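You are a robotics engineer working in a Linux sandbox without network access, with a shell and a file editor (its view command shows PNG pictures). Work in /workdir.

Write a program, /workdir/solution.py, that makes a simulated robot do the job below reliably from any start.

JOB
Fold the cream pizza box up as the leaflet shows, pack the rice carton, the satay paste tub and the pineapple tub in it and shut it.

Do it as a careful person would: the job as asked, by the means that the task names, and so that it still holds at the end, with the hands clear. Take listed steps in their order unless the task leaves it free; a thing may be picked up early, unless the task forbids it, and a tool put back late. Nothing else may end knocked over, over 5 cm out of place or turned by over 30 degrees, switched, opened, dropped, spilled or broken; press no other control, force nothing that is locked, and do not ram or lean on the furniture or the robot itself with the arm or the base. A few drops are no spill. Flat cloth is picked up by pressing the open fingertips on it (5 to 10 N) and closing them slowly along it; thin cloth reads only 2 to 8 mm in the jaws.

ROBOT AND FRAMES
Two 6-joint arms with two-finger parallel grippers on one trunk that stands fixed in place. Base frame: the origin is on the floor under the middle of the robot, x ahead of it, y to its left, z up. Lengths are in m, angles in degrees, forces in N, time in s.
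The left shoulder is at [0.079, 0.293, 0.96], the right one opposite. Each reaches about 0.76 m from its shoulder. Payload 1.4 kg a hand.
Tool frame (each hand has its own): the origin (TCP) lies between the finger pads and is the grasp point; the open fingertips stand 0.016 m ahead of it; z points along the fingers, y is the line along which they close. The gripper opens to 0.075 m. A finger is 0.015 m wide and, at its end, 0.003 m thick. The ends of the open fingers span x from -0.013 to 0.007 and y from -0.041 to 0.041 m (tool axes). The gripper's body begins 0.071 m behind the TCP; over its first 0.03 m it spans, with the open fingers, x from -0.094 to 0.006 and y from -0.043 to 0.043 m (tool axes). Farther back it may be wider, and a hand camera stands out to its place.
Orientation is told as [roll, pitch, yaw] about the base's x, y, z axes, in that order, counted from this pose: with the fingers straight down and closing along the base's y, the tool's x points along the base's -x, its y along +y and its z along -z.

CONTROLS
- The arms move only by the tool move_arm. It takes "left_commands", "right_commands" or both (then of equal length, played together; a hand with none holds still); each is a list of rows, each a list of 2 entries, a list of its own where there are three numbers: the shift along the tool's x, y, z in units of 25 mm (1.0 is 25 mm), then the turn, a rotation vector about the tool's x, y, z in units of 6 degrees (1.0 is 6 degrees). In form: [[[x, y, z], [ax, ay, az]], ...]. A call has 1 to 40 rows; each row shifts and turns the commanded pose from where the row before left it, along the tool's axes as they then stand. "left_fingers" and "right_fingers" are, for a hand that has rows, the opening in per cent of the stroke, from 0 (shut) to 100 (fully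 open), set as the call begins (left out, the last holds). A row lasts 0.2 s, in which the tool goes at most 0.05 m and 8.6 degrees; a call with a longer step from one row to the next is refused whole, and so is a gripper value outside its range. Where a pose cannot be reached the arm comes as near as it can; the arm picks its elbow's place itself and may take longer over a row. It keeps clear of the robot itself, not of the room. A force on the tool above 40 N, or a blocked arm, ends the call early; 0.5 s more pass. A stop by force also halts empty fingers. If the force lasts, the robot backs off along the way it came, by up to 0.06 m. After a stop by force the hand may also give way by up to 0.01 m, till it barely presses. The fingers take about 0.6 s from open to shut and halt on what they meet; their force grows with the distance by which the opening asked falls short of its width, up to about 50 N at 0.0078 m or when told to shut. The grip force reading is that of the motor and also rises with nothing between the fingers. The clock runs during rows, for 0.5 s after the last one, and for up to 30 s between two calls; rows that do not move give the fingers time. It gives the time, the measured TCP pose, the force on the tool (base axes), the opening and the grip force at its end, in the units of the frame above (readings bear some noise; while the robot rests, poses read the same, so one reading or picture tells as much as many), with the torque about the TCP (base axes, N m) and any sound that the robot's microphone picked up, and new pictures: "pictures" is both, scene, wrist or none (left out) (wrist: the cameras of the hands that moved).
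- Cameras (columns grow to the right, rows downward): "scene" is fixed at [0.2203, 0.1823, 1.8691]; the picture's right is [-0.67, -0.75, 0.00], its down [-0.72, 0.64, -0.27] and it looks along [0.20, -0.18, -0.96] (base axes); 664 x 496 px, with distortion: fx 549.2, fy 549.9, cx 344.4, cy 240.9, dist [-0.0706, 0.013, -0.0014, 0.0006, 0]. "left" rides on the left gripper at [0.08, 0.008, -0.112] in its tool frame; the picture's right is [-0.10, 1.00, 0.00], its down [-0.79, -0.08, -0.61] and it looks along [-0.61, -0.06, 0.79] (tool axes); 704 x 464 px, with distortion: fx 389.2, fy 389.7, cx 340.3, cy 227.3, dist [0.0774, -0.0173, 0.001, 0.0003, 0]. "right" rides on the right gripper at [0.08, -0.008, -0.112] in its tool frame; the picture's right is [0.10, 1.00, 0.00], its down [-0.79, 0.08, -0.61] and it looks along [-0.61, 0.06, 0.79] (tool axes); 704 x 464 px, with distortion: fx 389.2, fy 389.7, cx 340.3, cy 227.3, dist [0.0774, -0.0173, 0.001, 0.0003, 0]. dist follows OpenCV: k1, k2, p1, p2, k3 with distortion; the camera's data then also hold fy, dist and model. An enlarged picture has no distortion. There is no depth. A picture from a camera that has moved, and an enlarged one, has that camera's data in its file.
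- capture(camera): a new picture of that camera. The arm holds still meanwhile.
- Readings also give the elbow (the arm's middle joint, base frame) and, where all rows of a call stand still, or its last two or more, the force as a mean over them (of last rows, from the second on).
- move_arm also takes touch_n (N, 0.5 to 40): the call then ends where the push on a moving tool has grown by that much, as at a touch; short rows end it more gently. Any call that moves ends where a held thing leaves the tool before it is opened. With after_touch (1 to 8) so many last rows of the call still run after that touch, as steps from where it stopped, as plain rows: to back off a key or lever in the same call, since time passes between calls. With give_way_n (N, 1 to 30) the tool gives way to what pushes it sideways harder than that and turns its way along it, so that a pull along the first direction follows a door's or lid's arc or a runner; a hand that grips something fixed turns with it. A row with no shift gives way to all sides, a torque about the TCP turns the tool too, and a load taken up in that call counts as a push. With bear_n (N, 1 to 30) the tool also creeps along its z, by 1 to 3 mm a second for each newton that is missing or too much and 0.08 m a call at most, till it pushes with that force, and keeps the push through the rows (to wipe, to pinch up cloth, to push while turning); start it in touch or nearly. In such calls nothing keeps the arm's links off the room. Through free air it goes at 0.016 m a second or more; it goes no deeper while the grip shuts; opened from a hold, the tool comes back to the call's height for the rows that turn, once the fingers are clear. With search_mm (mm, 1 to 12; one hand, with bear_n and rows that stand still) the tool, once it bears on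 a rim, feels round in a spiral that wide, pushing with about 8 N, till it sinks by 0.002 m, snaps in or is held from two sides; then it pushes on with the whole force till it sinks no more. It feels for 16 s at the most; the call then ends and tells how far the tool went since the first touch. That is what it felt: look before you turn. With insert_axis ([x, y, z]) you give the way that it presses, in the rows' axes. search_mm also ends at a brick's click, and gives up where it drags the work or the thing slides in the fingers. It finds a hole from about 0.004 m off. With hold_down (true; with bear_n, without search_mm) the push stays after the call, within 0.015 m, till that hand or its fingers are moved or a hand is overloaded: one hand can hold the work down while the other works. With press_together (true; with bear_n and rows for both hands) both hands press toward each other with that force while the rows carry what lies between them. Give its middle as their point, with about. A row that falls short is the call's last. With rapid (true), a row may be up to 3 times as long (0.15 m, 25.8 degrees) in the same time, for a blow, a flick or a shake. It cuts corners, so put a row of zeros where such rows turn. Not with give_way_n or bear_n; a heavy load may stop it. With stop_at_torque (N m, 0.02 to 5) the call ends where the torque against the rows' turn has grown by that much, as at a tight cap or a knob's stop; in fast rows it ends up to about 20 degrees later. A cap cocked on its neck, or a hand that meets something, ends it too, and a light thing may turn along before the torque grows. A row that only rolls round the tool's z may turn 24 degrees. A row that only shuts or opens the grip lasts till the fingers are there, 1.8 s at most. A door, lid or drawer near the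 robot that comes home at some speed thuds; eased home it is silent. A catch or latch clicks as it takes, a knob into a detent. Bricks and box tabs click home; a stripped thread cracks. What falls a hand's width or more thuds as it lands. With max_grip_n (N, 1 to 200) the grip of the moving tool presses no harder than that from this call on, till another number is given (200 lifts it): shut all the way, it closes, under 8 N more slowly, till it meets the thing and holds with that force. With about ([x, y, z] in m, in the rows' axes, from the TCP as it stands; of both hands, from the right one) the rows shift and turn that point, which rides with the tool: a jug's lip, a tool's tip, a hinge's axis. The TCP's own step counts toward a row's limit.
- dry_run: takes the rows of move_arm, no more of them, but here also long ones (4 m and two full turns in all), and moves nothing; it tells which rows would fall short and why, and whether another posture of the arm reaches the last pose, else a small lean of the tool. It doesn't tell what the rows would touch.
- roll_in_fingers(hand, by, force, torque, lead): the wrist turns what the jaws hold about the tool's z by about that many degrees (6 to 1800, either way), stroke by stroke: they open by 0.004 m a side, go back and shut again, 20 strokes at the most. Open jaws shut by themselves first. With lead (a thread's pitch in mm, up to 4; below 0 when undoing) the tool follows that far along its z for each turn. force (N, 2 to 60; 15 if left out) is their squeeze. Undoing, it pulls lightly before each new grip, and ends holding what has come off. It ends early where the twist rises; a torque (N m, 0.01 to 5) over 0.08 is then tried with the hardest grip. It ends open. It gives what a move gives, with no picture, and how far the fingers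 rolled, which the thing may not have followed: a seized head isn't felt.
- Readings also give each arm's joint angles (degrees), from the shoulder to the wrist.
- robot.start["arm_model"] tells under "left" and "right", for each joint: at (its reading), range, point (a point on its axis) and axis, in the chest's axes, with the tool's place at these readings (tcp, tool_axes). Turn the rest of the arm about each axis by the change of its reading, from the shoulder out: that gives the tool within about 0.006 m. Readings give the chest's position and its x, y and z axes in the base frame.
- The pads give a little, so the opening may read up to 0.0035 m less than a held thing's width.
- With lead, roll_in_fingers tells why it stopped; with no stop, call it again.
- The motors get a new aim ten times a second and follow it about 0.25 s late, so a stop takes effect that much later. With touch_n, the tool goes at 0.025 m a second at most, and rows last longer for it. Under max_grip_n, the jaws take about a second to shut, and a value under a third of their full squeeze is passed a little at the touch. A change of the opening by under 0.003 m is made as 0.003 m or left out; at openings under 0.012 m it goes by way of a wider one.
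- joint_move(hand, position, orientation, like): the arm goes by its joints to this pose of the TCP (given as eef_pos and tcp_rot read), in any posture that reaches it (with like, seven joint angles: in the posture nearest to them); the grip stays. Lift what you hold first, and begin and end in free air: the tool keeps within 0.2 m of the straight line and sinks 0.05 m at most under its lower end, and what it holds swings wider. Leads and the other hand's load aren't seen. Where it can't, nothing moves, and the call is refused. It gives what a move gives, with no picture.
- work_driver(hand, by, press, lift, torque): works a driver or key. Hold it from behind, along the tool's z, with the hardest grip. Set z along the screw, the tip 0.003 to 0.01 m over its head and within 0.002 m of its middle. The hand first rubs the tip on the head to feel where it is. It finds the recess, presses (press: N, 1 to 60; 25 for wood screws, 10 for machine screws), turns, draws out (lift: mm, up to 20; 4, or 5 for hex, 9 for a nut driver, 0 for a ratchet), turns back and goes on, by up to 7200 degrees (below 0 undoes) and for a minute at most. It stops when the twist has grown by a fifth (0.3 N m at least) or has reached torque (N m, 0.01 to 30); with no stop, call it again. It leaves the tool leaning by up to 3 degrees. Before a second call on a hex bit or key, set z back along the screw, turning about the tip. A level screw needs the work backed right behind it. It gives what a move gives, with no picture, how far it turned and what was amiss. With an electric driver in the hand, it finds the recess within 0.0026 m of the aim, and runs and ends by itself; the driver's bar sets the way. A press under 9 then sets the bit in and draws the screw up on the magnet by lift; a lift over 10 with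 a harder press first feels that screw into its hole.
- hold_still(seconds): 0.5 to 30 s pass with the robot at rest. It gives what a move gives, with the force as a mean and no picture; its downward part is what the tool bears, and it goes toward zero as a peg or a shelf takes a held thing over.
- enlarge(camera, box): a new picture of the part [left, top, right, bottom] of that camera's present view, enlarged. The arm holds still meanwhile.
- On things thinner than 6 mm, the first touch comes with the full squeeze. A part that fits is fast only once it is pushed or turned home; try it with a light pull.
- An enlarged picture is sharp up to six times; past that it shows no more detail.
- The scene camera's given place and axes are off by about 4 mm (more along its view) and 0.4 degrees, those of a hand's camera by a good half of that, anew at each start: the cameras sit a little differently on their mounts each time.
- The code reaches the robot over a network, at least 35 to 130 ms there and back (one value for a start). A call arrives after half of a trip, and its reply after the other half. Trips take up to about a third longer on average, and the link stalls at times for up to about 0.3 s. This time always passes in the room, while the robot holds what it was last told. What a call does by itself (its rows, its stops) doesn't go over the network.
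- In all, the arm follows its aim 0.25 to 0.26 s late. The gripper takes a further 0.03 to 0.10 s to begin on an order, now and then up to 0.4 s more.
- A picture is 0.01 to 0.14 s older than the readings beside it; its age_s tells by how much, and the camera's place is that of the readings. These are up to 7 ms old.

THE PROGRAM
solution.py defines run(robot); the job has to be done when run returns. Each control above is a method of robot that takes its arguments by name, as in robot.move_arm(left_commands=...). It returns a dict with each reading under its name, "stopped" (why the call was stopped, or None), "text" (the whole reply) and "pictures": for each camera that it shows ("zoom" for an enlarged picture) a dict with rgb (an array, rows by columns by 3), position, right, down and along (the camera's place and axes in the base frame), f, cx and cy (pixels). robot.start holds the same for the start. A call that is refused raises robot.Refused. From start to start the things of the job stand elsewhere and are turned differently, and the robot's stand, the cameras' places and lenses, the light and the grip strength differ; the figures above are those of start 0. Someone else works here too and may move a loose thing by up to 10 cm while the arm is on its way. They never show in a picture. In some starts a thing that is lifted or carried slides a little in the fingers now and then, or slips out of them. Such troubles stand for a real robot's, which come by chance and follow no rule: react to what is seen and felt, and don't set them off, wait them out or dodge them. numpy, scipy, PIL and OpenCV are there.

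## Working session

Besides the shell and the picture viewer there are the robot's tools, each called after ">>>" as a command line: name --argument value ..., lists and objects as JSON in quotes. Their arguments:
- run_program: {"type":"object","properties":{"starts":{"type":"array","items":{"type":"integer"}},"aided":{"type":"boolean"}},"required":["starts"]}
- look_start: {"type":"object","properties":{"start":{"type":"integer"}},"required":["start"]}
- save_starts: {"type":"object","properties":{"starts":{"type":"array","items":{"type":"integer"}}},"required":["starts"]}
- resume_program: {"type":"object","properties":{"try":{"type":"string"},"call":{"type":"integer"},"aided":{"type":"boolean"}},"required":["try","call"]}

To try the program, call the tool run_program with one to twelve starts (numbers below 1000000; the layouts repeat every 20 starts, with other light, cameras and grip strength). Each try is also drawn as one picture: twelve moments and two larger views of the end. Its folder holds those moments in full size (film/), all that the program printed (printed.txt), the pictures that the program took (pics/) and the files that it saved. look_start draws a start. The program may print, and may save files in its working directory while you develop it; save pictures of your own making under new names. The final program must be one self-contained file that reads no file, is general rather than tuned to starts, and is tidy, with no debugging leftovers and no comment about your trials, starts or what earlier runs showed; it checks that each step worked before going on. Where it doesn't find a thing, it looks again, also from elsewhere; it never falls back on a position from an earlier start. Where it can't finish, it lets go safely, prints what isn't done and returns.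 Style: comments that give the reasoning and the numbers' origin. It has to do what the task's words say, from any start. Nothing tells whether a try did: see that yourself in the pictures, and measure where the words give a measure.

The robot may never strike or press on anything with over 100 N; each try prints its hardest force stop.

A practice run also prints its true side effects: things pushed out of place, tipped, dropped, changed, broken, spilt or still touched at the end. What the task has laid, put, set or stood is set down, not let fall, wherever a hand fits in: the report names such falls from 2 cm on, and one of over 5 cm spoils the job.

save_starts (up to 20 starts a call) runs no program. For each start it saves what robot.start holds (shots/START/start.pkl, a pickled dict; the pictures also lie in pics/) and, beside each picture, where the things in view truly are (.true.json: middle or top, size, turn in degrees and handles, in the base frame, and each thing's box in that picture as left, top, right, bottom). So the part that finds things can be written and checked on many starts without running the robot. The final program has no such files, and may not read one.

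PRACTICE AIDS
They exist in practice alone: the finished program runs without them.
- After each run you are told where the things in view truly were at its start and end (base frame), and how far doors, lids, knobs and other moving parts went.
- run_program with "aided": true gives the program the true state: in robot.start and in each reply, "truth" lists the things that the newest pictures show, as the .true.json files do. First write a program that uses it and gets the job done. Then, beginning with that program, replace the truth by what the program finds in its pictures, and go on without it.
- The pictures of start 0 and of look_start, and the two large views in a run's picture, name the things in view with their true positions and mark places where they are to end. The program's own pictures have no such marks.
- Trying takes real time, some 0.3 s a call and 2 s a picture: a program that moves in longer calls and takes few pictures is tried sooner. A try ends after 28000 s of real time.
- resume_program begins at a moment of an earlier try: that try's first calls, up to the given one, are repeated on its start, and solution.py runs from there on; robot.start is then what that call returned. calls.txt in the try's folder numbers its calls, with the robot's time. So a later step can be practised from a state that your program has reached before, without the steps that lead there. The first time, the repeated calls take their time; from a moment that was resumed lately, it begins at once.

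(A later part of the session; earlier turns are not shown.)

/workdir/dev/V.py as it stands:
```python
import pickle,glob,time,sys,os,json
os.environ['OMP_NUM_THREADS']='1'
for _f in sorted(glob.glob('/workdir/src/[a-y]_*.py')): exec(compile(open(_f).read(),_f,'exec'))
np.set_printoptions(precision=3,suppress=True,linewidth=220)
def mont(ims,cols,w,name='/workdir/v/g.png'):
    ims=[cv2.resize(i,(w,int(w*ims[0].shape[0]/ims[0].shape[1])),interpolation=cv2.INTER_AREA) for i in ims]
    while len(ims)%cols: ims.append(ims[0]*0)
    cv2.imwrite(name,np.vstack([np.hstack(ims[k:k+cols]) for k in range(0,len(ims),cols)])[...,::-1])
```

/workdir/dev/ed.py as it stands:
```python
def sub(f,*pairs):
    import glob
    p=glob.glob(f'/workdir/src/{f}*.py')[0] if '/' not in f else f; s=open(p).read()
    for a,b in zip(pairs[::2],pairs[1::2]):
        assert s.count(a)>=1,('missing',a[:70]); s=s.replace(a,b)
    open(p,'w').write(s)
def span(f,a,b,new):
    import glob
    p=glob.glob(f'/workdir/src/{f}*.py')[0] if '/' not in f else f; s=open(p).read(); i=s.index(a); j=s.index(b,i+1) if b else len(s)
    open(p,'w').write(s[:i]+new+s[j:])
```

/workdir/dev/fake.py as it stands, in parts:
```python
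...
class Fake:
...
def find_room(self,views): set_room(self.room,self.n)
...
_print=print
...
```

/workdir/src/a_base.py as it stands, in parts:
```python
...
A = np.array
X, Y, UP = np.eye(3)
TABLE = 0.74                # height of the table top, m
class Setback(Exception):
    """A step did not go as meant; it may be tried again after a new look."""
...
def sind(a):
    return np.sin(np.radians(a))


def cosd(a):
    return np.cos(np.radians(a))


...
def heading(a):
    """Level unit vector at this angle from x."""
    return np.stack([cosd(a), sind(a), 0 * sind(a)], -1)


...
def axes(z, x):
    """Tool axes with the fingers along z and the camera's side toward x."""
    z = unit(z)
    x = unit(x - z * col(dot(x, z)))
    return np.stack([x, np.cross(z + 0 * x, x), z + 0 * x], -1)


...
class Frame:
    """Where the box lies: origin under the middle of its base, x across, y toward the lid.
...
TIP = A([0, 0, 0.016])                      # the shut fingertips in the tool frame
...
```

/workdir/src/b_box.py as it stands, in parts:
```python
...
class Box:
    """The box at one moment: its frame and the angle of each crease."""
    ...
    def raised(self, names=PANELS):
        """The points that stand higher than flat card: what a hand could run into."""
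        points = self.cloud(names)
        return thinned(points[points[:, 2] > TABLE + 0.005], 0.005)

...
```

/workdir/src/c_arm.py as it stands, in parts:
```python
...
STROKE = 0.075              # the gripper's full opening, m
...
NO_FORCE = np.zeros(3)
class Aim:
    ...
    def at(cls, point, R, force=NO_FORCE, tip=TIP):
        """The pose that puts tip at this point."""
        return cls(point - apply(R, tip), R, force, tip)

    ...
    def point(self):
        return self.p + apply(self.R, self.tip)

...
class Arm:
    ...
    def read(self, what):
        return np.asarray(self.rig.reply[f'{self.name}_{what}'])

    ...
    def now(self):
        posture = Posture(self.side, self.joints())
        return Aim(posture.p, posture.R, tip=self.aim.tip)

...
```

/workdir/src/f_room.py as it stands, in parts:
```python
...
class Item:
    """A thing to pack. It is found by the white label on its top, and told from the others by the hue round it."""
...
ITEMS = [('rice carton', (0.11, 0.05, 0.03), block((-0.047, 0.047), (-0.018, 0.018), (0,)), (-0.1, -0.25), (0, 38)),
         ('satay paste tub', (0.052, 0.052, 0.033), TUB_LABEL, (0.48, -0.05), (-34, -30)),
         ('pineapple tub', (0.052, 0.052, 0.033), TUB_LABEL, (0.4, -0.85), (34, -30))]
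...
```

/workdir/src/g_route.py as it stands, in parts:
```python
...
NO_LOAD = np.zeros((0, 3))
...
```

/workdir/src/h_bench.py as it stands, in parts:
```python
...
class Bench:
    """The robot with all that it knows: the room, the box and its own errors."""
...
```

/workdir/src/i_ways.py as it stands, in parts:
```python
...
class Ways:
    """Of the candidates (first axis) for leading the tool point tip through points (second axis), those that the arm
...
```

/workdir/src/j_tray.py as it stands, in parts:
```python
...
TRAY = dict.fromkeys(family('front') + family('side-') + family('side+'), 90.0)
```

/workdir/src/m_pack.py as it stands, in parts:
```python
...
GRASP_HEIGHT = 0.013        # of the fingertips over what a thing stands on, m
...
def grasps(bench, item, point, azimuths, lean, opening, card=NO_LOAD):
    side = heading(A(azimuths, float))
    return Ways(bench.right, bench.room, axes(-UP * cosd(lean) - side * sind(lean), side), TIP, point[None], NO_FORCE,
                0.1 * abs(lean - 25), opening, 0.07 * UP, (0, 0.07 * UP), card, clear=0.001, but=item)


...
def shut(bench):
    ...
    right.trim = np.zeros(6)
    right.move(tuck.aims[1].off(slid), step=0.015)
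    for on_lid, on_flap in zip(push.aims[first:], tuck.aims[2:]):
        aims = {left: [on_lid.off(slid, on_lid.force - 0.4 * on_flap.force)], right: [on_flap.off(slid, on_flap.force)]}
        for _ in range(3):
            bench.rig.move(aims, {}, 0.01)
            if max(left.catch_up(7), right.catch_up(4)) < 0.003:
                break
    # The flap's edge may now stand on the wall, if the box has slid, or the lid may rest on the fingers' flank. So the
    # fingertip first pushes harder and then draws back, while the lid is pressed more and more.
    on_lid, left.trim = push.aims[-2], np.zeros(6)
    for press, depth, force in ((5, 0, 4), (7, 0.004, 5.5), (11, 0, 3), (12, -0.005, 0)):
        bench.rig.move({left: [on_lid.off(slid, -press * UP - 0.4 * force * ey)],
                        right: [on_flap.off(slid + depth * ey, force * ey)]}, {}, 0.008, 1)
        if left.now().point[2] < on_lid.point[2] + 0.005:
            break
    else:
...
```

```bash
cd /workdir; dev/lg 088 | tail -14; dev/fl 088 850 1000 all | head -70
```

```text
===== 088_start0

[798 1094] shut  -> 396,55,17 F89 T84 I95 B51 L52 fl20 s-89 fe-90 be-89 w-88 s+89 fe+90 be+89 w+88
[892 1162] shut
[905 1173] ~ close/shut/shut/approach/go/play None ['left short: row 2 (row 2: the arm would meet the other arm; short by 0.009 m and 2.0 degrees)']  -> 392,70,16 L56 fl-7
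[976 1225] shut  -> 391,76,16 B84
[1048 1277] shut  -> 388,83,15 B53
[1128 1333] Traceback (most recent call last):    File "solution.py", line 2673, in run
    File "solution.py", line 2545, in close
    File "solution.py", line 2490, in insist
    raise GiveUp(what)
    <run_path>.GiveUp: shutting the lid

[1128 1333] END real 364 cpu 13 mem 161 true [0.388 0.083 15.371 0.] F89 T84 I95 B53 L57 fl-8 s-89 fe-90 be-89 w-88 s+89 fe+90 be+88 w+87
850 l [24 6 77]>[24 6 77]F[1 0 3] r [-16 -80 54]>[-19 -84 51]F[0 -2 -1] @398,53,18 F89 T84 I95 B90 L71 fl71 s-89 fe-90 be-89 w-89 s+89 fe+90 be+91 w+88
852 l [24 6 77]>[24 6 77]F[1 1 3] r [-16 -80 54]>[-19 -84 51]F[0 -2 -0]  
854 l [24 5 73]>[24 6 77]F[0 2 4] r [-16 -80 54]>[-18 -84 51]F[0 -2 -0]  
856 l [24 5 73]>[24 6 77]F[0 2 6] r [-16 -80 54]>[-18 -84 51]F[-1 -2 -2]  
858 l [24 5 73]>[24 5 77]F[0 1 6] r [-16 -80 54]>[-18 -84 51]F[0 -2 -2]  
860 l [24 4 69]>[24 5 76]F[-1 4 7] r [-16 -80 54]>[-18 -85 50]F[0 -2 -2]  
862 l [24 4 69]>[24 5 76]F[0 3 7] r [-16 -80 54]>[-19 -85 50]F[-1 -3 -2]  
864 l [24 4 69]>[24 5 76]F[0 3 6] r [-16 -80 54]>[-19 -85 50]F[0 -2 -2]  
866 l [24 2 61]>[24 5 73]F[-1 4 11] r [-16 -80 54]>[-18 -84 46]F[1 -5 -4]  
868 l [24 2 61]>[24 5 73]F[-1 6 12] r [-16 -76 54]>[-18 -83 46]F[0 -7 -4]  L73
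870 l [24 2 61]>[25 8 66]F[0 4 12] r [-16 -80 54]>[-18 -91 43]F[-1 -5 -5]  B86 L81 fl50 be+89
872 l [25 -10 61]>[24 6 50]F[-1 2 10] r [-15 -97 54]>[-18 -107 44]F[-1 -2 -1] @393,64,18 L92 fl-8
874 l [25 -10 61]>[24 3 53]F[-1 1 4] r [-15 -126 84]>[-15 -126 81]F[-2 0 -0]  B88 L90 fl9
876 l [24 -3 46]>[24 2 52]F[0 2 7] @397,56,17 B91 L88
878 l [24 -3 46]>[25 1 52]F[2 4 10]  
880 l [24 -3 46]>[24 1 52]F[-1 5 10]  
883 l [24 -6 88]>[24 -3 83]F[0 1 0]  B85 L76 fl17
885 l [24 -3 103]>[25 -1 99]F[1 0 -0]  L69
887 l [-155 41 124]>[-154 40 119]F[0 -2 -0]  L52 fl20
890 r [-29 -156 115]>[-28 -154 114]F[4 1 0]  B51
894 r [-15 -99 78]>[-14 -101 81]F[-4 0 0]  
896 r [-15 -99 68]>[-12 -100 73]F[0 -1 0]  
900 r [-15 -97 28]>[-13 -99 33]F[1 0 0]  
904 r [-15 -91 28]>[-16 -89 27]F[-2 0 0]  
906 l [25 167 96]>[-138 -5 154]F[0 1 -1]  
909 l [25 167 96]>[26 167 96]F[0 0 0]  
911 l [25 124 53]>[27 124 57]F[-1 0 1]  
914 l [25 103 56]>[21 102 52]F[0 2 -0] r [-15 -91 28]>[-17 -86 27]F[-1 1 0]  B66
916 l [24 86 58]>[22 86 55]F[-1 2 0] r [-16 -91 28]>[-17 -86 27]F[0 0 1]  B82 L55
918 l [24 57 67]>[25 60 65]F[-2 1 1] r [-16 -91 28]>[-17 -86 27]F[0 0 -0]  B88 L63
920 l [24 14 77]>[23 22 78]F[-1 1 1] r [-16 -91 28]>[-17 -87 27]F[1 0 -0]  L69
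922 r [-16 -91 28]>[-18 -86 26]F[0 0 0]  
924 r [-16 -102 36]>[-16 -101 34]F[1 1 -0]  
926 l [24 6 78]>[24 5 78]F[-1 1 0] r [-16 -102 54]>[-18 -102 51]F[-1 1 -0]  L72
928 l [24 6 78]>[25 5 78]F[-1 1 1] r [-16 -102 54]>[-17 -101 54]F[-2 0 -1]  
930 l [24 6 78]>[25 4 78]F[-2 3 2] r [-16 -82 54]>[-16 -89 54]F[-1 -2 -0]  B85 L77
932 l [24 6 78]>[25 3 78]F[0 0 2] r [-16 -82 54]>[-16 -89 54]F[0 -3 -1]  
934 l [24 6 78]>[25 4 78]F[0 -1 1] r [-16 -82 54]>[-16 -89 54]F[0 -2 -0]  
936 l [24 1 77]>[25 3 79]F[-1 3 3] r [-14 -75 54]>[-15 -88 55]F[-1 -6 -1] @395,60,16 fl23
938 l [24 1 77]>[25 2 79]F[1 3 4] r [-14 -75 54]>[-15 -88 55]F[-1 -5 -0]  
940 l [24 1 77]>[25 2 79]F[1 4 4] r [-14 -75 54]>[-15 -88 55]F[-1 -6 -1]  
942 l [25 0 73]>[24 2 78]F[0 5 4] r [-14 -74 54]>[-15 -88 54]F[2 -6 -1]  
944 l [25 0 73]>[25 2 77]F[1 5 6] r [-14 -74 54]>[-15 -89 54]F[-1 -6 -2]  
946 l [25 0 73]>[25 2 78]F[-1 5 6] r [-14 -74 54]>[-15 -89 54]F[1 -6 -2]  
948 l [24 -4 69]>[24 -2 68]F[0 3 2] r [-15 -78 54]>[-16 -92 53]F[0 -5 0] @395,63,16 L83 fl-13
950 l [25 -9 69]>[24 -13 66]F[1 1 2] r [-14 -83 54]>[-15 -87 56]F[1 -3 0] @393,67,16 L85 fl-34
952 l [24 -10 69]>[24 -15 67]F[2 0 1] r [-14 -84 54]>[-16 -87 56]F[0 -2 0]  
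954 l [25 -13 61]>[25 -15 61]F[0 1 3] r [-14 -86 54]>[-15 -80 59]F[2 -2 -0] @392,70,16 B87 L88 fl-56
956 l [25 -13 61]>[25 -13 58]F[0 0 2] r [-13 -120 84]>[-16 -118 82]F[-1 0 -0]  fl-7
958 l [25 -15 46]>[23 -14 51]F[0 2 6]  L92 fl-11
960 l [25 -15 46]>[23 -14 51]F[0 3 8]  fl-16
962 l [25 -15 46]>[23 -14 50]F[-1 3 11]  fl-24
965 l [25 -19 88]>[24 -17 84]F[-1 1 0]  B85 L77 fl-7
967 l [24 -17 104]>[24 -15 101]F[1 -2 -0]  L71
969 l [93 127 151]>[92 128 151]F[3 0 -1]  B52 L56
971 l [93 127 141]>[92 128 142]F[-1 0 1]  
974 r [-95 -130 140]>[-96 -130 139]F[3 0 -1]  
978 r [-15 -99 78]>[-15 -99 82]F[3 0 -0]  
980 r [-15 -99 68]>[-14 -100 73]F[0 0 1]  
984 r [-15 -97 28]>[-13 -98 33]F[-1 0 0]  
987 r [-15 -91 28]>[-15 -89 28]F[1 0 0]  
989 l [25 165 97]>[25 165 96]F[1 0 -0]  
991 l [24 122 55]>[27 122 57]F[1 0 1]  
994 l [25 100 56]>[20 99 53]F[0 1 -0] r [-15 -91 28]>[-15 -87 27]F[1 0 1]  B68
996 l [25 81 58]>[22 83 54]F[-2 2 1] r [-15 -91 28]>[-15 -87 27]F[-1 0 1]  B85 L61
998 l [25 46 70]>[25 49 68]F[-2 0 0] r [-15 -91 28]>[-15 -87 27]F[1 0 -0]  B87 L68
1000 l [25 13 77]>[26 18 77]F[-1 1 0] r [-15 -91 28]>[-15 -88 27]F[0 0 -0]  L71
```

```bash
cd /workdir; python3 - <<'E'
exec(open('/workdir/dev/ed.py').read())
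sub('m_',"    # The flap's edge may now stand","    if (on_flap.point + slid - right.now().point) @ ey > 0.007:     # pressed now, the flap would be bent outward\n        raise Setback('the flap does not give way')\n    # The flap's edge may now stand")
E
cat /tmp/f1.py; cat dev/fake.py; cat dev/lay.py | head -40; cat src/h_bench.py
```

```text
exec(open('/workdir/dev/fake.py').read().replace("if __name__","if 0 and __name__"))
def lay(b):
    b.find_blank(); b.find_room(None)
    for arm in b.arms: b.rest(arm)
    b.box=Box(next(places(b, b.box, FLAT_YAWS, spare=0.018))[0],{**TRAY,'back':20})
STAGES[:]=[lay]+STAGES[3:]
for n in sys.argv[1:]: trial(int(n))
# offline harness: perfect kinematics, looks return the expected angles
exec(open('/workdir/dev/V.py').read()); exec(open('/workdir/dev/lay.py').read())
import inspect,traceback
class Fake:
    class Refused(Exception): pass
    def __init__(s,n):
        s.start=pickle.load(open(f'/workdir/shots/{n}/start.pkl','rb')); s.r=dict(s.start); s.t=0; s.calls=0; s.pics=0; s.worst=1; s.notes=[]
        s.pose={h:(A(s.r[h+'_eef_pos']),Rotation.from_euler('xyz',s.r[h+'_tcp_rot'],degrees=True).as_matrix()@DOWN) for h in SIDE}
    def rep(s,dt):
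        s.t+=dt+.1; s.calls+=1; s.r=dict(s.r,t=s.t,text='',stopped=None)
        for h,(p,R) in s.pose.items():
            s.r[h+'_eef_pos']=p; s.r[h+'_tcp_rot']=Rotation.from_matrix(R@DOWN).as_euler('xyz',degrees=True)
        return s.r
    def move_arm(s,**k):
        n=0; P={}
        for h in SIDE:
            rows=k.get(h+'_commands'); P[h]=[s.pose[h]]
            if rows:
                n=len(rows); assert 0<n<=40
                for a,b in rows:
                    assert norm(A(a))*.025<=.05 and norm(A(b))*6<=8.6,(a,b)
                    p,R=s.pose[h]; s.pose[h]=(p+R@A(a)*.025,R@turn(A(b)*6)); P[h].append(s.pose[h])
                if h+'_fingers' in k: s.r[h+'_finger_gap']=k[h+'_fingers']*STROKE/100
        C={}
        for h in SIDE:
            q,m=ik(SIDE[h],A([p for p,R in P[h]]),A([R for p,R in P[h]])); C[h]=Posture(SIDE[h],q).capsules(s.r[h+'_finger_gap'])
            if m.min()<-1.8: s.notes.append(f'{where()} {h} margin {m.min():.1f}')
            if body_gap(C[h]).min()<-.002: s.notes.append(f'{where()} {h} trunk {body_gap(C[h]).min():.3f}')
        g=arms_gap(C['left'],C['right']).min()
        if g<0: s.notes.append(f'{where()} arms {g:.3f}')
        return s.rep(.2*n+.5)
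    def joint_move(s,hand,position,orientation,like): return s.rep(1)
    def hold_still(s,seconds): return s.rep(seconds)
def where(): return '/'.join(f.function for f in inspect.stack()[::-1] if '/src/' in f.filename and f.function not in ('<lambda>','insist','bend_to','_play','move'))
class Dummy: pass
def take(self,arm=None,of=None):
    v=Dummy(); self.rig.robot.pics+=1; self.rig.robot.t+=.1
    v.camera=carried(self.mounts[arm],(np.zeros(3),np.eye(3)),arm.read_pose()) if arm else self.scene
    return v
Bench.take=take
def calibrate(self,count,rough):
    rim=np.vstack([self.box.at(name, flat[~crease]) for name, (flat, _, crease) in EDGES.items()])
    for arm in self.arms:
        self.rest(arm.other); self.tour(arm,rim,count)
Bench.calibrate=calibrate
def find_blank(self): self.box=Box(Frame(*BLANK[self.n]))
Bench.find_blank=find_blank
def set_room(room,n):
    e,a,b=LAY[n]; a,b=A(a),A(b); d=a-b; T=truth0(n)
    room.edge=Frame(e,0,0); room.leaflet=Frame(*(a+b)/2,np.degrees(np.arctan2(-d[0],d[1]))); room.board=Frame(*BOARD[n])
    for it,y in zip(room.items,(1,-1,0)):
        t=T.get(it.name)
        if t: it.frame=Frame(*t['centre'][:2],t['yaw'])
        else: it.frame=None
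    known=[(it,y) for it,y in zip(room.items,(1,-1,0)) if it.frame and y]
    sg=np.sign(room.board.local(known[0][0].frame.origin)[1])*known[0][1] if known else 1
    for it,y in zip(room.items,(1,-1,0)):
        if not it.frame: it.frame=Frame(*room.board.at(0,86*y*sg,0)[:2],BOARD[n][2])
def find_room(self,views): set_room(self.room,self.n)
Bench.find_room=find_room
Bench.spot=lambda self,item,view,within: True
def track(self,views,box,doubts):
    for s in '+-':
        if any('wing'+s in d for d in doubts):
            fr=[f for f in inspect.stack() if f.function=='fold_wing'][0].frame.f_locals; box=box.bent({'wing'+s:88 if abs(fr['way'].aims[-1].R[:,2]@box.placed('lid')[0][:,0])>.3 else 57}); LOG.append(f'   wing{s} -> {box["wing"+s]} cost {fr["way"].cost:.1f} grip {self.grip}')
    return box
Bench.track=track
Bench.confirm=lambda self,*a,**k: None
_grip=Arm.grip
def grip(self,opening,*a,**k):
    g=_grip(self,opening,*a,**k); f=inspect.stack()[1]
    if opening==0:
        g={'take_tray':.01,'pinch_card':.002,'pack':.05,'seat_inner_wall':.009}.get(f.function,g); self.rig.robot.r[self.name+'_finger_gap']=g
        if f.function=='seat_inner_wall': self.rig.clicks+=1
    return g
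Arm.grip=grip
Arm.settle=lambda self,*a,**k: self.move(self.aim)
def lead(self,aims,*a,**k):
    for aim in aims: self.move(aim,step=.02); self.rig.robot.t+=.8
    return 0
Arm.lead=lead
_read=Arm.read
Arm.read=lambda self,what: np.zeros(3) if what=='ft_force' else _read(self,what)
VERB=int(os.environ.get('VERB',0))
def timed(name):
    f=globals()[name]
    def g(bench,*a,**k):
        t=time.process_time(); t0=bench.rig.robot.t
        try: return f(bench,*a,**k)
        finally:
            if VERB or name in ('slide','carry'): LOG.append(f'{name} {(bench.box.frame.place*[1000,1000,1,1]).round().astype(int).tolist()}')
    globals()[name]=g
for nm in 'slide tip_blank raise_side fold_ear rock_tray curl_front lock_front take_tray raise_lid fold_wing fold_flap carry pack shut'.split(): timed(nm)
_print=print
def print(*a): LOG.append('   ! '+' '.join(map(str,a))+' @'+where())
def trial(n,first=0):
    global LOG,B; LOG=[]; r=Fake(n); B=b=Bench(r); b.n=n; t=time.process_time(); res='ok'
    try:
        for st in STAGES:
            t1=time.process_time(); st(b); LOG.append(f'  {st.__name__} t={r.t:.0f} cpu={time.process_time()-t1:.0f}')
    except Exception as e:
        res=f'FAIL {st.__name__} {type(e).__name__} {e}'
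        if not isinstance(e,(Setback,GiveUp)) or VERB: LOG.append(traceback.format_exc()[-350:])
    _print(f'== {n} {res} sim {r.t:.0f} cpu {time.process_time()-t:.0f} calls {r.calls} pics {r.pics}'); _print(';'.join(x.strip() for x in LOG+['   # '+x for x in r.notes[:8]]),flush=True)
if __name__=='__main__' and len(sys.argv)>1:
    for n in sys.argv[1:]: trial(int(n))
LAY={0:(.303,(.697,.247),(.762,-.175)),1:(.17,(.615,.24),(.675,-.175)),2:(.16,(.53,.21),(.575,-.206)),3:(.244,(.628,.378),(.612,-.05)),4:(.19,(.59,.28),(.531,-.131)),5:(.297,(.69,.181),(.8,-.22)),6:(.19,(.51,.26),(.516,-.175)),7:(.26,(.737,.372),(.628,-.037)),8:(.256,(.666,.287),(.644,-.137)),9:(.2,(.56,.35),(.497,-.066)),10:(.17,(.553,.325),(.544,-.097)),11:(.215,(.725,.172),(.628,-.237)),12:(.247,(.728,.194),(.678,-.228)),13:(.303,(.731,.21),(.74,-.21)),14:(.2,(.625,.21),(.61,-.206)),15:(.315,(.8,.144),(.697,-.262)),16:(.16,(.572,.397),(.556,-.034)),17:(.25,(.753,.153),(.637,-.253)),18:(.284,(.744,.319),(.697,-.106)),19:(.17,(.65,.153),(.55,-.253))}
def truth0(s):
    T={}
    for c in ('scene','left','right'):
        t=json.load(open(f'/workdir/shots/{s}/pics/000_{c}.true.json')); t=t['things'] if isinstance(t,dict) else t
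        for x in t: T[x['name']]=x
    return T
BOARD={0:(.489,-.174,-34),1:(.375,-.138,-127),2:(.364,-.222,89),3:(.455,-.117,86),4:(.323,-.188,-75),5:(.488,-.268,-66),6:(.344,-.106,139),7:(.428,-.134,-138),8:(.421,-.142,156),9:(.296,-.184,132),10:(.404,-.243,-145),11:(.379,-.275,95),12:(.52,-.186,157),13:(.476,-.233,-151),14:(.454,-.256,-99),15:(.487,-.256,-117),16:(.305,-.115,20),17:(.482,-.232,-133),18:(.576,-.072,-14),19:(.293,-.165,79)}
BLANK={0:(.525,.201,5),1:(.347,.187,35),2:(.286,.045,-3),3:(.443,.187,-1),4:(.346,.159,-24),5:(.455,.017,31),6:(.266,.206,28),7:(.481,.209,27),8:(.403,.192,30),9:(.286,.176,-17),10:(.329,.076,18),11:(.484,.032,5),12:(.405,.131,32),13:(.555,.2,17),14:(.385,.036,-4),15:(.535,.075,31),16:(.326,.243,6),17:(.419,.192,-14),18:(.477,.255,19),19:(.381,.211,-9)}


# ------------------------------------------------------------------------------------------ moving and looking

class Bench:
    """The robot with all that it knows: the room, the box and its own errors."""

    def __init__(self, robot):
        self.rig, self.room, self.box = Rig(robot), Room(), None
        self.left, self.right = self.arms = self.rig.arms
        self.rng = np.random.default_rng(0)
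        self.scene, self.scene_errors = Camera.told(robot.start['pictures']['scene']), np.zeros(6)
        self.rests = {arm: rest_aim(arm.side, self.scene.position) for arm in self.arms}
        self.tints, self.sightings, self.guesses = {}, [], []
        self.grip = self.held_at = self.load = None     # how and where the tray is held; the item being carried
        self.mounts = {arm: carried(Camera.told(robot.start['pictures'][arm.name]), arm.read_pose(),
                                    (np.zeros(3), np.eye(3))) for arm in self.arms}
        self.fingers = {arm: mount.cover(hand_solids(np.zeros(3), np.eye(3), STROKE), 10)
                        for arm, mount in self.mounts.items()}

    def card(self):
        """Where card stands up, or may do so as far as is known."""
        return np.vstack([NO_LOAD] + [box.raised() for box in [self.box] + self.guesses if box])

    def go(self, arm, aim, opening, load=NO_LOAD):
        """Takes an arm through the air to an aim, and checks that it has arrived. A fast arm cuts corners, so the
        pieces close to the card are straight and slow."""
        arm.trim = np.zeros(6)
        space = Space(arm, self.room, self.card(), opening, load)
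        start, end = (None if len(load) else space.standoff(*at) for at in
                      ((arm.now(), arm.read('finger_gap')), (aim, opening)))
        if start:
            arm.move(start, step=0.02)
        for last_try in (False, True):
            if not arm.in_step:
                arm.get_in_step()
            over = end or aim
            corners = self.route(arm, ik(arm.side, over.p, over.R)[0], opening, load)
            try:
                arm.move(*paced(arm.side, corners)[:-1], over, opening=None if len(load) else opening, step=0.049)
                now = arm.now()
                if norm(now.p - over.p) < 0.02 and norm(turned(now.R, over.R)) < 5:
                    break
                arm.in_step = False
                raise Setback(f'the {arm.name} arm has not arrived')
            except Setback:
                if last_try or self.rig.reply['stopped']:
                    raise
        if end:
            arm.move(aim, step=0.02)

    def make_room(self, way):
        """Sends the other arm to rest if it is idle and near any posture of this way."""
        other = way.arm.other
        if not other.busy and arms_gap(way.bodies[:, :, None], other.bodies()).min() < ROOMY:
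            with self.staying(way.arm):
                self.rest(other)

    def approach(self, way):
        self.make_room(way)
        self.go(way.arm, way.hover, way.opening)

    def route(self, arm, goal, opening, load):
        """A clear way for an arm; the other one, if idle and in the way, is sent to rest."""
        for last_try in (arm.other.busy, True):
            space = Space(arm, self.room, self.card(), opening, load)
            if last_try or arms_gap(Posture(arm.side, goal).capsules(opening), space.other).min() > ROOMY:
                corners = space.route(np.clip(arm.joints(), Q_MIN, Q_MAX), goal, self.rng)
                if corners is not None:
                    return corners
            if last_try:
                raise Setback(f'no clear way for the {arm.name} arm')
            with self.staying(arm):
                self.rest(arm.other)

    def rest(self, arm):
        self.go(arm, self.rests[arm], STROKE)

    @staticmethod
    @contextmanager
    def staying(arm):
        was, arm.busy = arm.busy, True
        try:
            yield
        finally:
            arm.busy = was

    def take(self, arm=None, of=None):
        """A picture from an arm's camera, or from the scene camera, enlarged to the points of."""
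        name, robot = arm.name if arm else 'scene', self.rig.robot
        if of is None:
            picture = robot.capture(camera=name)['pictures'][name]
        else:
            pixels, size = self.scene.nudged(self.scene_errors).project(of), self.scene.size
            half = size * min(((np.ptp(pixels, axis=0) + 40) / size).max(), 1) / 2
            middle = np.clip((pixels.min(0) + pixels.max(0)) / 2, half, size - half)
            part = np.r_[middle - half, middle + half].astype(int).tolist()
            picture = robot.enlarge(camera=name, box=part)['pictures']['zoom']
        shot, solids = Shot(picture, arm), [TRUNK]
        for each in self.arms:
            posture, gap = Posture(each.side, each.joints()), each.read('finger_gap')
            solids += hand_solids(posture.p, posture.R, gap, 1 if each is arm else len(PALM))
            solids += [(ends[:, None] + radius * block(*[(-1, 1)] * 3)).reshape(-1, 3) for ends, radius, link in
                       zip(posture.capsules(gap), CAPSULE_RADIUS, CAPSULE_LINK) if link != 3 and each is not arm]
        view = View(shot.camera(arm.errors if arm else self.scene_errors), solids, self.tints.get(name))
        view.shot, self.tints[name] = shot, view.tint
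        return view

    def viewpoints(self, arm, points, reach=(0.2, 0.4), height=0.0):
        """Clear postures from which the arm's camera sees the points; how well (to 1); where the camera then is."""
        a, b, c, d, e, f = self.rng.random((6, 2500))
        mount, steep = self.mounts[arm], col(35 + 53 * a)
        sight = heading(360 * b) * cosd(steep) - UP * sind(steep)
        eye = points.mean(0) - sight * col(np.interp(c, (0, 1), reach))
        # The fingers hide the picture's lower part, so the middle of the points is put above that of the picture.
        R = axes(sight, heading(360 * d)) @ turn(np.c_[-22 * e, 30 * f - 15, 0 * e]) @ mount.R.T
        p = eye - R @ mount.position
        q, margin = ik(arm.side, p, R)
        keep = (margin > 8) & (p[:, 2] > TABLE + height) & (R[:, 2, 2] < -0.3)
        p, R, q, eye = p[keep], R[keep], q[keep], eye[keep]
        keep = Space(arm, self.room, self.card(), STROKE).measure(q)[0].min(1) > ROOMY + 0.005
        p, R, q, eye = p[keep], R[keep], q[keep], eye[keep]
        points = points[::len(points) // 60 + 1]
        pixels, rays = mount.project((points - p[:, None]) @ R), points - eye[:, None]
        column, row = np.moveaxis(np.clip(pixels.astype(int), 0, mount.size - 1), -1, 0)
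        seen = mount.sees(pixels, 15) & ~self.fingers[arm][row, column] & (unit(rays)[..., 2] < -0.4)
        if self.box:
            seen &= ~self.box.hides(eye[:, None], points + 0 * rays)
        return q, (seen * np.minimum(0.28 / norm(rays), 1)).mean(1), eye

    def visit(self, arm, q):
        posture = Posture(arm.side, q)
        self.go(arm, Aim(posture.p, posture.R), STROKE)
        return self.take(arm)

    def glance(self, arm, points, unlike=(), **options):
        """A picture of the points from a good place close by, not in the scene camera's way nor like these views."""
        q, worth, eye = self.viewpoints(arm, points, **options)
        if not len(q):
            return self.take(arm)
        middle, arm_beads = points.mean(0), beads(Posture(arm.side, q).capsules(STROKE))
        in_the_way = segment_gap(arm_beads, arm_beads, middle, self.scene.position).min(1)
        worth = worth - 0.008 * (abs(q - arm.joints()) / PACE).max(1) - 1.5 * np.maximum(0.14 - in_the_way, 0)
        for view in unlike:
            worth -= 0.5 * np.maximum(1 - norm(unit(eye - middle) - unit(view.camera.position - middle)) / 0.7, 0)
        return self.visit(arm, q[worth.argmax()])

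    def tour(self, arm, points, count):
        """Pictures of the points from postures as unlike each other as may be."""
        q, worth, _ = self.viewpoints(arm, points, (0.22, 0.5), 0.11)
        good = np.argsort(-worth)[:max(30, (worth > 0.6 * worth.max(initial=0)).sum())]
        chosen = list(good[:1])
        while 0 < len(chosen) < count:
            unlike = norm((q[good, None] - q[chosen]) / [30, 30, 30, 30, 25, 70]).min(1)
            chosen.append(good[np.argmax(unlike * worth[good])])
        views = []
        while chosen:
            chosen.sort(key=lambda k: -(abs(q[k] - arm.joints()) / PACE).max())
            views.append(self.visit(arm, q[chosen.pop()]))
        return views

    def find_blank(self):
        """Searches the table for the flat blank: with the scene camera, and with the hands' if that leaves doubt."""
        for arm in sorted(self.arms, key=lambda arm: -arm.side * arm.command[0][1]):
            self.rest(arm)
        views = [self.take()]
        for arm in (self.left, self.right, self.left, None):
            box, score = seek_box(views, Box(WORKPLACE), 180, 0.45)
            if score > 0.6 or not arm:      # a blank in full view scores 0.8, other light things under 0.5
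                break
            area = WORKPLACE.at(block((-100, 0, 100), 80 + 120 * arm.side + A([-120, 0, 120]), (0,)))
            views.append(self.glance(arm, area, views[1:], reach=(0.35, 0.5), height=0.15))
        self.box = blank_in(views[0], box)

    def calibrate(self, count, rough):
        """Both arms tour the flat blank; the errors are then fitted to these and all earlier sightings of it."""
        rim = np.vstack([self.box.at(name, flat[~crease]) for name, (flat, _, crease) in EDGES.items()])
        for arm in self.arms:
            self.rest(arm)
        views = [self.take(of=rim)]
        for arm in self.arms:
            views += self.tour(arm, rim, count)
            self.rest(arm)
        views.append(self.take(of=rim))
        before, after = (blank_in(view, seek_box([view], self.box, 21, 0.12)[0]) for view in (views[0], views[-1]))
        if norm(before.cloud() - after.cloud()).max() > 0.005:
            raise Setback('the blank was moved while it was being measured')
        for first in (rough, False):
            found = [(view.shot, self.box.frame, sight_blank(view, self.box, first)) for view in views]
            found = [(shot, frame, *sight) for shot, frame, sight in found if sight]
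            if min(sum(sighting[0].arm is arm for sighting in found) for arm in self.arms) < count / 2:
                raise Setback('the hands do not see the blank where it was thought to be')
            errors, frames = fit_errors(self.rig, self.sightings + found)
            self.box = Box(frames[-1])
            for view in views:
                view.camera = view.shot.camera(errors[view.shot.arm])
        self.left.errors, self.right.errors, self.scene_errors = errors[self.left], errors[self.right], errors[None]
        self.sightings += found
        return views

    def find_room(self, views):
        for attempt in range(4):
            missing = self.room.survey(views, self.box)
            if attempt and not missing:
                break
            board = self.room.board or Frame(0.42, -0.2, 0)
            views.append(self.glance(self.right, board.at(block((-70, 0, 70), (-120, -60, 0, 60, 120), (30,))), views[-1:]))
        else:
            raise GiveUp('finding the ' + ' and '.join(missing))
        for item in self.room.items:
            item.frame = self.room.board
            if not any(self.spot(item, view, 0.2) for view in views[::-1][:3]):
                item.frame = None

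    def spot(self, item, view, within):
        score, frame = item.seek(view, item.frame.origin, within, item.foot)
        if score > 0.5:
            item.frame = frame
        return score > 0.5

    def find(self, item):
        raise GiveUp('finding the ' + item.name)

    def confirm(self, arm):
        views = [self.take(arm), self.take(of=self.box.cloud())]

    def views_of(self, box, names):
        """Pictures of the named panels: two from the hands that are free, and the scene camera's."""
        points = np.vstack([box.at(name, EDGES[name][0]) for name in names])
        free, views = [arm for arm in self.arms if not arm.busy], []
        free.sort(key=lambda arm: -arm.now().point[2])
        for arm in (free * 2)[:2]:
            views.append(self.glance(arm, points, views))
        return views + [self.take(of=box.cloud())]

    def look(self, *doubts):
        low, self.box, high = (self.box.bent({name: values[k] for doubt in doubts for name, values in doubt.items()})
                               for k in range(3))
        self.guesses = [low, high]
        named = [name for doubt in doubts for name in doubt]
        names = list(dict.fromkeys([m for name in named for m in family(name)] * 1 + ['side-', 'side+', 'front', 'back']))
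        self.box = self.track(self.views_of(self.box, names if named else CREASES), self.box, doubts)
        self.guesses = []

    def track(self, views, box, doubts):
        return box

    def look_afresh(self):
        self.look()
```

```bash
cd /workdir; cat src/f_room.py; cat > /tmp/g1.py <<'E'
exec(open('/workdir/dev/fake.py').read().replace("if __name__","if 0 and __name__"))
for n in range(20):
    b=Bench(Fake(n)); b.n=n; b.find_room(None); out=[]
    for item in b.room.items:
        az=np.arange(0,360,15) if item.round else item.frame.place[2]+A([0,180]); point=item.frame.origin+UP*(item.foot-TABLE+GRASP_HEIGHT); s=''
        for lean in (-20,-10,0,10,18,25,32,40):
            w=grasps(b,item,point,az,lean,STROKE); s+='.' if not len(w.cost) else str(min(9,int(w.cost[0])))
        out.append(f'{(item.frame.place*[1000,1000,1,1])[:3].round().astype(int)} {s}')
    _print(n,*out)
E
python3 /tmp/g1.py
```

```text
# ---------------------------------------------------------------------------------------------------- the room

class Chart:
    """A square of the table as cells seen from above, for finding things that may be anywhere in it."""

    def __init__(self, middle, half, cell):
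        self.cell, self.middle, offsets = cell, A(middle[:2]), np.arange(-half, half + 1e-6, cell)
        self.xy = self.middle + np.stack(np.meshgrid(offsets, offsets, indexing='ij'), -1)

    def read(self, view, image, height):
        return view.read(image, view.camera.project(np.dstack([self.xy, np.full(self.xy.shape[:2], height)])))

    def fused(self, views, image_of, height):
        """The mean over the views that see each cell; nil where none does."""
        total = sum(self.read(view, image_of(view) * view.open, height) for view in views)
        return total / np.maximum(sum(self.read(view, view.open, height) for view in views), 0.5)

    def patch(self, shapes, grow=0.0):
        """Mask of these convex outlines (m, about its middle), or of a ring of this width round them."""
        size = int((max(abs(shape[:, :2]).max() for shape in shapes) + grow) / self.cell) + 2
        inside = np.zeros((2 * size + 1,) * 2, np.uint8)
        for shape in shapes:
            corners = ((shape[:, 1::-1] / self.cell + size) * 16).round().astype(np.int32)
            cv2.fillConvexPoly(inside, cv2.convexHull(corners), 1, shift=4)
        return (inside == 0) & (cv2.distanceTransform(1 - inside, cv2.DIST_L2, 3) <= grow / self.cell) if grow else inside

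    def mean(self, signal, shapes, ring=0.0):
        """For each cell, the signal's mean under the shapes (or the ring round them) when they are put there."""
        patch = self.patch(shapes, ring).astype(np.float32)
        return cv2.filter2D(signal, -1, patch / patch.sum(), borderType=cv2.BORDER_CONSTANT)

    def within(self, distance):
        return norm(self.xy - self.middle) < distance

    def best(self, score_at, yaws, allowed):
        """The best score in the maps that score_at gives for each yaw, and its place, to a fraction of a cell."""
        allowed = np.pad(allowed[1:-1, 1:-1], 1)
        score, yaw = max(((score_at(yaw), yaw) for yaw in yaws), key=lambda tried: tried[0][allowed].max())
        i, j = np.unravel_index(np.where(allowed, score, -9).argmax(), score.shape)
        shift = [np.clip((c - a) / (2 * max(2 * b - a - c, 1e-6)), -0.5, 0.5)
                 for a, b, c in (score[i - 1:i + 2, j], score[i, j - 1:j + 2])]
        return float(score[i, j]), Frame(*self.xy[i, j] + self.cell * A(shift), yaw)


def strip(x, y, yaw):
    return block(x, y, (0,)) @ turn(UP, yaw).T


def seek_box(views, box, swing, within):
    """Finds the box, folded as it is, within this distance and turn of where it was. Returns it and a score to 1."""
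    chart, level = Chart(box.frame.place, min(within + 0.36, 0.7), 0.004), TABLE + CARD / 1000
    signals = [chart.read(view, 1.0 * view.card - view.table, level) for view in views]

    def score_at(yaw):
        solids, total = box.put(box.frame.moved(dyaw=yaw)).solids(), 0
        for view, signal in zip(views, signals):
            eye = view.camera.position
            shadows = [(eye + (s - eye) * col((eye[2] - level) / np.maximum(eye[2] - s[:, 2], (eye[2] - level) / 2)))
                       [:, :2] - chart.middle for s in solids]
            total = total + chart.mean(signal, shadows) - chart.mean(signal, shadows, 0.025)
        return total / (2 * len(views))

    score, found = chart.best(score_at, np.arange(-swing, swing + 1, 3), chart.within(within))
    return box.put(Frame(*found.place + [0, 0, *box.frame.place[2:]])), score


def blank_in(view, box):
    """The flat blank, moved by up to a centimetre so that it fits this view."""
    return refine([view], box, {}, (0.01, 0.01, 3, 0), (0, 0), (8, 5, 3, 2), shades=False)[0]


class Item:
    """A thing to pack. It is found by the white label on its top, and told from the others by the hue round it."""

    def __init__(self, name, size, label, rim, spot):
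        self.name, self.size, self.label, self.rim, self.spot = name, A(size), label, A(rim), spot
        self.round = size[0] == size[1]
        self.frame, self.foot, self.packed = None, TABLE + BOARD_SIZE[2], False

    def seek(self, view, near, within, foot):
        """Its place in one view, were it standing at the height foot, and a score up to 1."""
        chart, top = Chart(near, within + 0.07, 0.002), foot + self.size[2]
        blue, seen = chart.read(view, view.light + view.hue[..., 1], top), chart.read(view, view.open, top)
        hue = chart.read(view, view.hue, top)

        def score_at(yaw):
            label = [self.label @ turn(UP, yaw).T]
            contrast = chart.mean(blue, label) - chart.mean(blue, label, 0.005)
            off_hue = np.maximum(norm(chart.mean(hue, label) - LABEL_HUE) - 0.1, 0) * 4 + \
                np.maximum(norm(chart.mean(hue, label, 0.005) - self.rim) - 0.25, 0) * 3
            return np.tanh(contrast / 0.7) - off_hue - 2 * np.maximum(0.95 - chart.mean(seen, label, 0.005), 0)

        allowed = chart.within(within)
        score, frame = chart.best(score_at, [0] if self.round else np.arange(0, 180, 6), allowed)
        return (score, frame) if self.round else chart.best(score_at, frame.place[2] + np.arange(-4, 5), allowed)


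# Sizes (m) and hues as the pictures show them. The spots (box frame, mm) leave 16 mm or more between the things.
BOARD_SIZE, LEAFLET_SIZE, LEAFLET_LEAN = A([0.15, 0.25, 0.009]), A([0.193, 0.42, 0.265]), 20
TUB_LABEL = heading(np.arange(0, 360, 15)) * 0.0185
ITEMS = [('rice carton', (0.11, 0.05, 0.03), block((-0.047, 0.047), (-0.018, 0.018), (0,)), (-0.1, -0.25), (0, 38)),
         ('satay paste tub', (0.052, 0.052, 0.033), TUB_LABEL, (0.48, -0.05), (-34, -30)),
         ('pineapple tub', (0.052, 0.052, 0.033), TUB_LABEL, (0.4, -0.85), (34, -30))]


def block_gap(points, frame, size, foot=TABLE):
    """Distance of points from an upright block."""
    beyond = abs(frame.local(points) / 1000 - UP * (foot - TABLE + size[2] / 2)) - size / 2
    return norm(np.maximum(beyond, 0)) + np.minimum(beyond.max(-1), 0)


class Room:
    """What lies round the box. Edge and leaflet are frames whose x points away from the robot."""

    def __init__(self):
        self.edge = self.board = None
        self.leaflet = Frame(0.46, 0, 0)        # till it is seen, the arms keep to the near part of their reach
        self.items = [Item(*item) for item in ITEMS]

    def survey(self, views, blank):
        """Finds the table's near edge, the leaflet's foot and the board; returns what is still missing."""
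        chart = Chart((0.5, 0.05), 0.6, 0.004)
        table = np.max([chart.read(view, view.table & view.open, TABLE) for view in views], 0)
        paper = chart.fused(views, lambda view: 1.0 - view.like(BOARD_HUE, 0.11) - 2.0 * view.table, TABLE)
        flat = blank.frame.local(np.dstack([chart.xy, np.full(table.shape, TABLE)]))
        paper[np.max([panel.depth(flat) for panel in PANELS.values()], 0) > -6] = -0.5
        wood = chart.fused(views, lambda view: 1.0 * view.like(BOARD_HUE, 0.11) - view.table, TABLE + BOARD_SIZE[2])

        def edge(yaw):
            return chart.mean(table, [strip((0, 0.04), (-0.35, 0.35), yaw)]) - \
                3 * chart.mean(table, [strip((-0.06, -0.004), (-0.35, 0.35), yaw)])

        def leaflet(yaw):       # paper behind the line, table in front of it and at both its ends
            half = LEAFLET_SIZE[1] / 2
            ends = [strip((0, 0.03), (s * (half + 0.02), s * (half + 0.05)), yaw) for s in (-1, 1)]
            return 0.5 * chart.mean(paper, [strip((0.002, 0.04), (-half, half), yaw)]) - \
                0.3 * chart.mean(paper, [strip((-0.03, -0.002), (-half, half), yaw)]) - 0.2 * chart.mean(paper, ends)

        def board(yaw):
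            outline = [strip(*np.outer(BOARD_SIZE[:2], (-0.5, 0.5)), yaw)]
            return (chart.mean(wood, outline) - chart.mean(wood, outline, 0.015)) / 2

        missing, ahead = [], chart.xy[..., 0]       # the wall behind the table is beyond reach, and is left out
        for name, score_at, yaws, allowed, least in (
                ('edge', edge, np.arange(-3, 4), ahead < 0.45, 0.2),
                ('leaflet', leaflet, np.arange(-24, 25, 1.5), (ahead > 0.4) & (ahead < 0.85), 0.55),
                ('board', board, np.arange(0, 180, 3), chart.within(0.55), 0.55)):
            score, frame = chart.best(score_at, yaws, allowed)
            if score > least:
                setattr(self, name, frame)
            else:
                missing.append(name)
        return missing

    def gap(self, points, but=None):
        """Distance of points from the leaflet (taken as endless sideways), the board and the things but one."""
        x, _, z = np.moveaxis(self.leaflet.local(points) / 1000, -1, 0)
        gaps = [np.maximum(z * sind(LEAFLET_LEAN) - x * cosd(LEAFLET_LEAN), z - LEAFLET_SIZE[2])]
        gaps += [block_gap(points, self.board, BOARD_SIZE)] if self.board else []
        gaps += [block_gap(points, item.frame, item.size, item.foot) for item in self.items
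                 if item.frame and item is not but and not item.packed]
        return np.min(gaps, 0)

    def box_gap(self, box):
        """Least distance of the box from all that, and from the trunk's plate."""
        points = box.cloud()
        return min(self.gap(points).min(), block_gap(points, Frame(0, 0, 0), A([0.33, 0.9, 0.07]), 0.8).min())

    def inside(self, points):
        """How far points lie inside the table's edge."""
        return self.edge.local(points)[..., 0] / 1000
0 [ 539 -101  -34] ....2001 [ 441 -244  -34] 43210001 [ 489 -174  -34] .3210001
1 [ 445 -191 -127] .3210001 [ 308  -86 -127] 43210001 [ 375 -138 -127] 43210001
2 [ 276 -221   89] 43210001 [ 449 -224   89] 43210001 [ 364 -222   89] 43210001
3 [ 367 -111   86] 43210001 [ 540 -123   86] 434.0001 [ 455 -117   86] 43210001
4 [ 408 -165  -75] 43210001 [ 241 -210  -75] 43210001 [ 323 -188  -75] 43210001
5 [ 569 -232  -66] 545.3111 [ 411 -302  -66] 43210001 [ 488 -268  -66] 43210001
6 [ 287 -173  139] 43210... [399 -42 139] 43210001 [ 344 -106  139] 43210001
7 [ 487 -199 -138] ..210001 [ 371  -71 -138] 43210001 [ 428 -134 -138] 43210001
8 [ 385 -222  156] 43210001 [456 -64 156] 43210001 [ 421 -142  156] 43210001
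9 [ 231 -244  132] 432..... [ 359 -127  132] 43210001 [ 296 -184  132] 43210001
10 [ 454 -315 -145] ...10001 [ 355 -173 -145] 43210001 [ 404 -243 -145] 43210001
11 [ 291 -282   95] 4321001. [ 464 -268   95] 43210001 [ 379 -275   95] 43210001
12 [ 486 -267  157] ..210001 [ 552 -108  157] 45..1001 [ 520 -186  157] .3210001
13 [ 518 -310 -151] ..410001 [ 435 -159 -151] 43210001 [ 476 -233 -151] 43210001
14 [ 541 -269  -99] 43210001 [ 370 -243  -99] 43210001 [ 454 -256  -99] 43210001
15 [ 565 -296 -117] 55541001 [ 411 -217 -117] 43210001 [ 487 -256 -117] 53210001
16 [275 -32  20] 532..... [ 334 -195   20] 43210001 [ 305 -115   20] 43210001
17 [ 546 -292 -133] ...20001 [ 419 -174 -133] 43210001 [ 482 -232 -133] .3210001
18 [597  13 -14] ........ [ 556 -155  -14] 555.0001 [576 -72 -14] .....101
19 [ 206 -149   79] ........ [ 376 -180   79] 43210001 [ 293 -165   79] 43210001
```

```bash
cd /workdir; cat > /tmp/g1.py <<'E'
exec(open('/workdir/dev/fake.py').read().replace("if __name__","if 0 and __name__"))
def grasps(arm,bench, item, point, azimuths, lean, opening, card=NO_LOAD):
    side = heading(A(azimuths, float))
    return Ways(arm, bench.room, axes(-UP * cosd(lean) - side * sind(lean), side), TIP, point[None], NO_FORCE,
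                0, opening, 0.07 * UP, (0, 0.07 * UP), card, clear=0.001, but=item)
L=(-40,-30,-20,-10,0,10,18,25,32,40,50)
for n in (0,5,6,9,16,18,19):
    b=Bench(Fake(n)); b.n=n; b.find_room(None); out=[]
    item=b.room.items[0]
    for arm in b.arms:
      for off in (-.025,0,.025):
        az=item.frame.place[2]+A([0,180]); point=item.frame.origin+UP*(item.foot-TABLE+GRASP_HEIGHT)+off*item.frame.ex; s=''
        for lean in L:
            w=grasps(arm,b,item,point,az,lean,STROKE); s+='.' if not len(w.cost) else str(min(9,int(w.cost[0])))
        out.append(s)
    _print(n,*out)
TR={**TRAY,'back':30,'wing-':88,'wing+':88,'flap':68}
b=Bench(Fake(0)); b.n=0; b.find_room(None); b.room.items=b.room.items[:0]; b.room.board=None; b.room.leaflet=Frame(.8,0,0); item=Item(*ITEMS[0])
for pl in ((.398,.053,18),(.35,.05,0),(.35,.1,40),(.42,.1,-10)):
    box=Box(Frame(*pl),TR); out=[]
    for arm in b.arms:
      for off in (-25,0,25):
        s=''
        for lean in L:
            w=grasps(arm,b,item,box.frame.at(off,38,16),box.frame.place[2]+A([180,0]),lean,.058,box.raised()); s+='.' if not len(w.cost) else str(min(9,int(w.cost[0])))
        out.append(s)
    _print(pl,*out)
E
python3 /tmp/g1.py
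```

```text
0 ........10. .........0. ........... .12..20000. .2....2000. .......100.
5 ........... ........... ........... .0012.2100. .0012.2110. .001...210.
6 .......000. ......1.... .....2..... .000000000. .000000.... .000001....
9 ........... ........... ........... .0000...... .0000...... .00........
16 .0000..02.. .0000002... .100001.... ..000...... ..100...... ..2000.....
18 ........00. .........0. .........1. ........... ........... ...........
19 ........... ........... ........... ........... ........... ...........
(0.398, 0.053, 18) ....00000.. ....000000. .....000000 .....0000.. .....20000. ......10000
(0.35, 0.05, 0) ....000.... ....000000. .....000000 ....100.... .....00000. .....100000
(0.35, 0.1, 40) ....00000.. ....000000. ....0000000 .....0000.. .....20000. ......10000
(0.42, 0.1, -10) ....00000.. ....000000. .....000000 ........... .........2. ..........1
```

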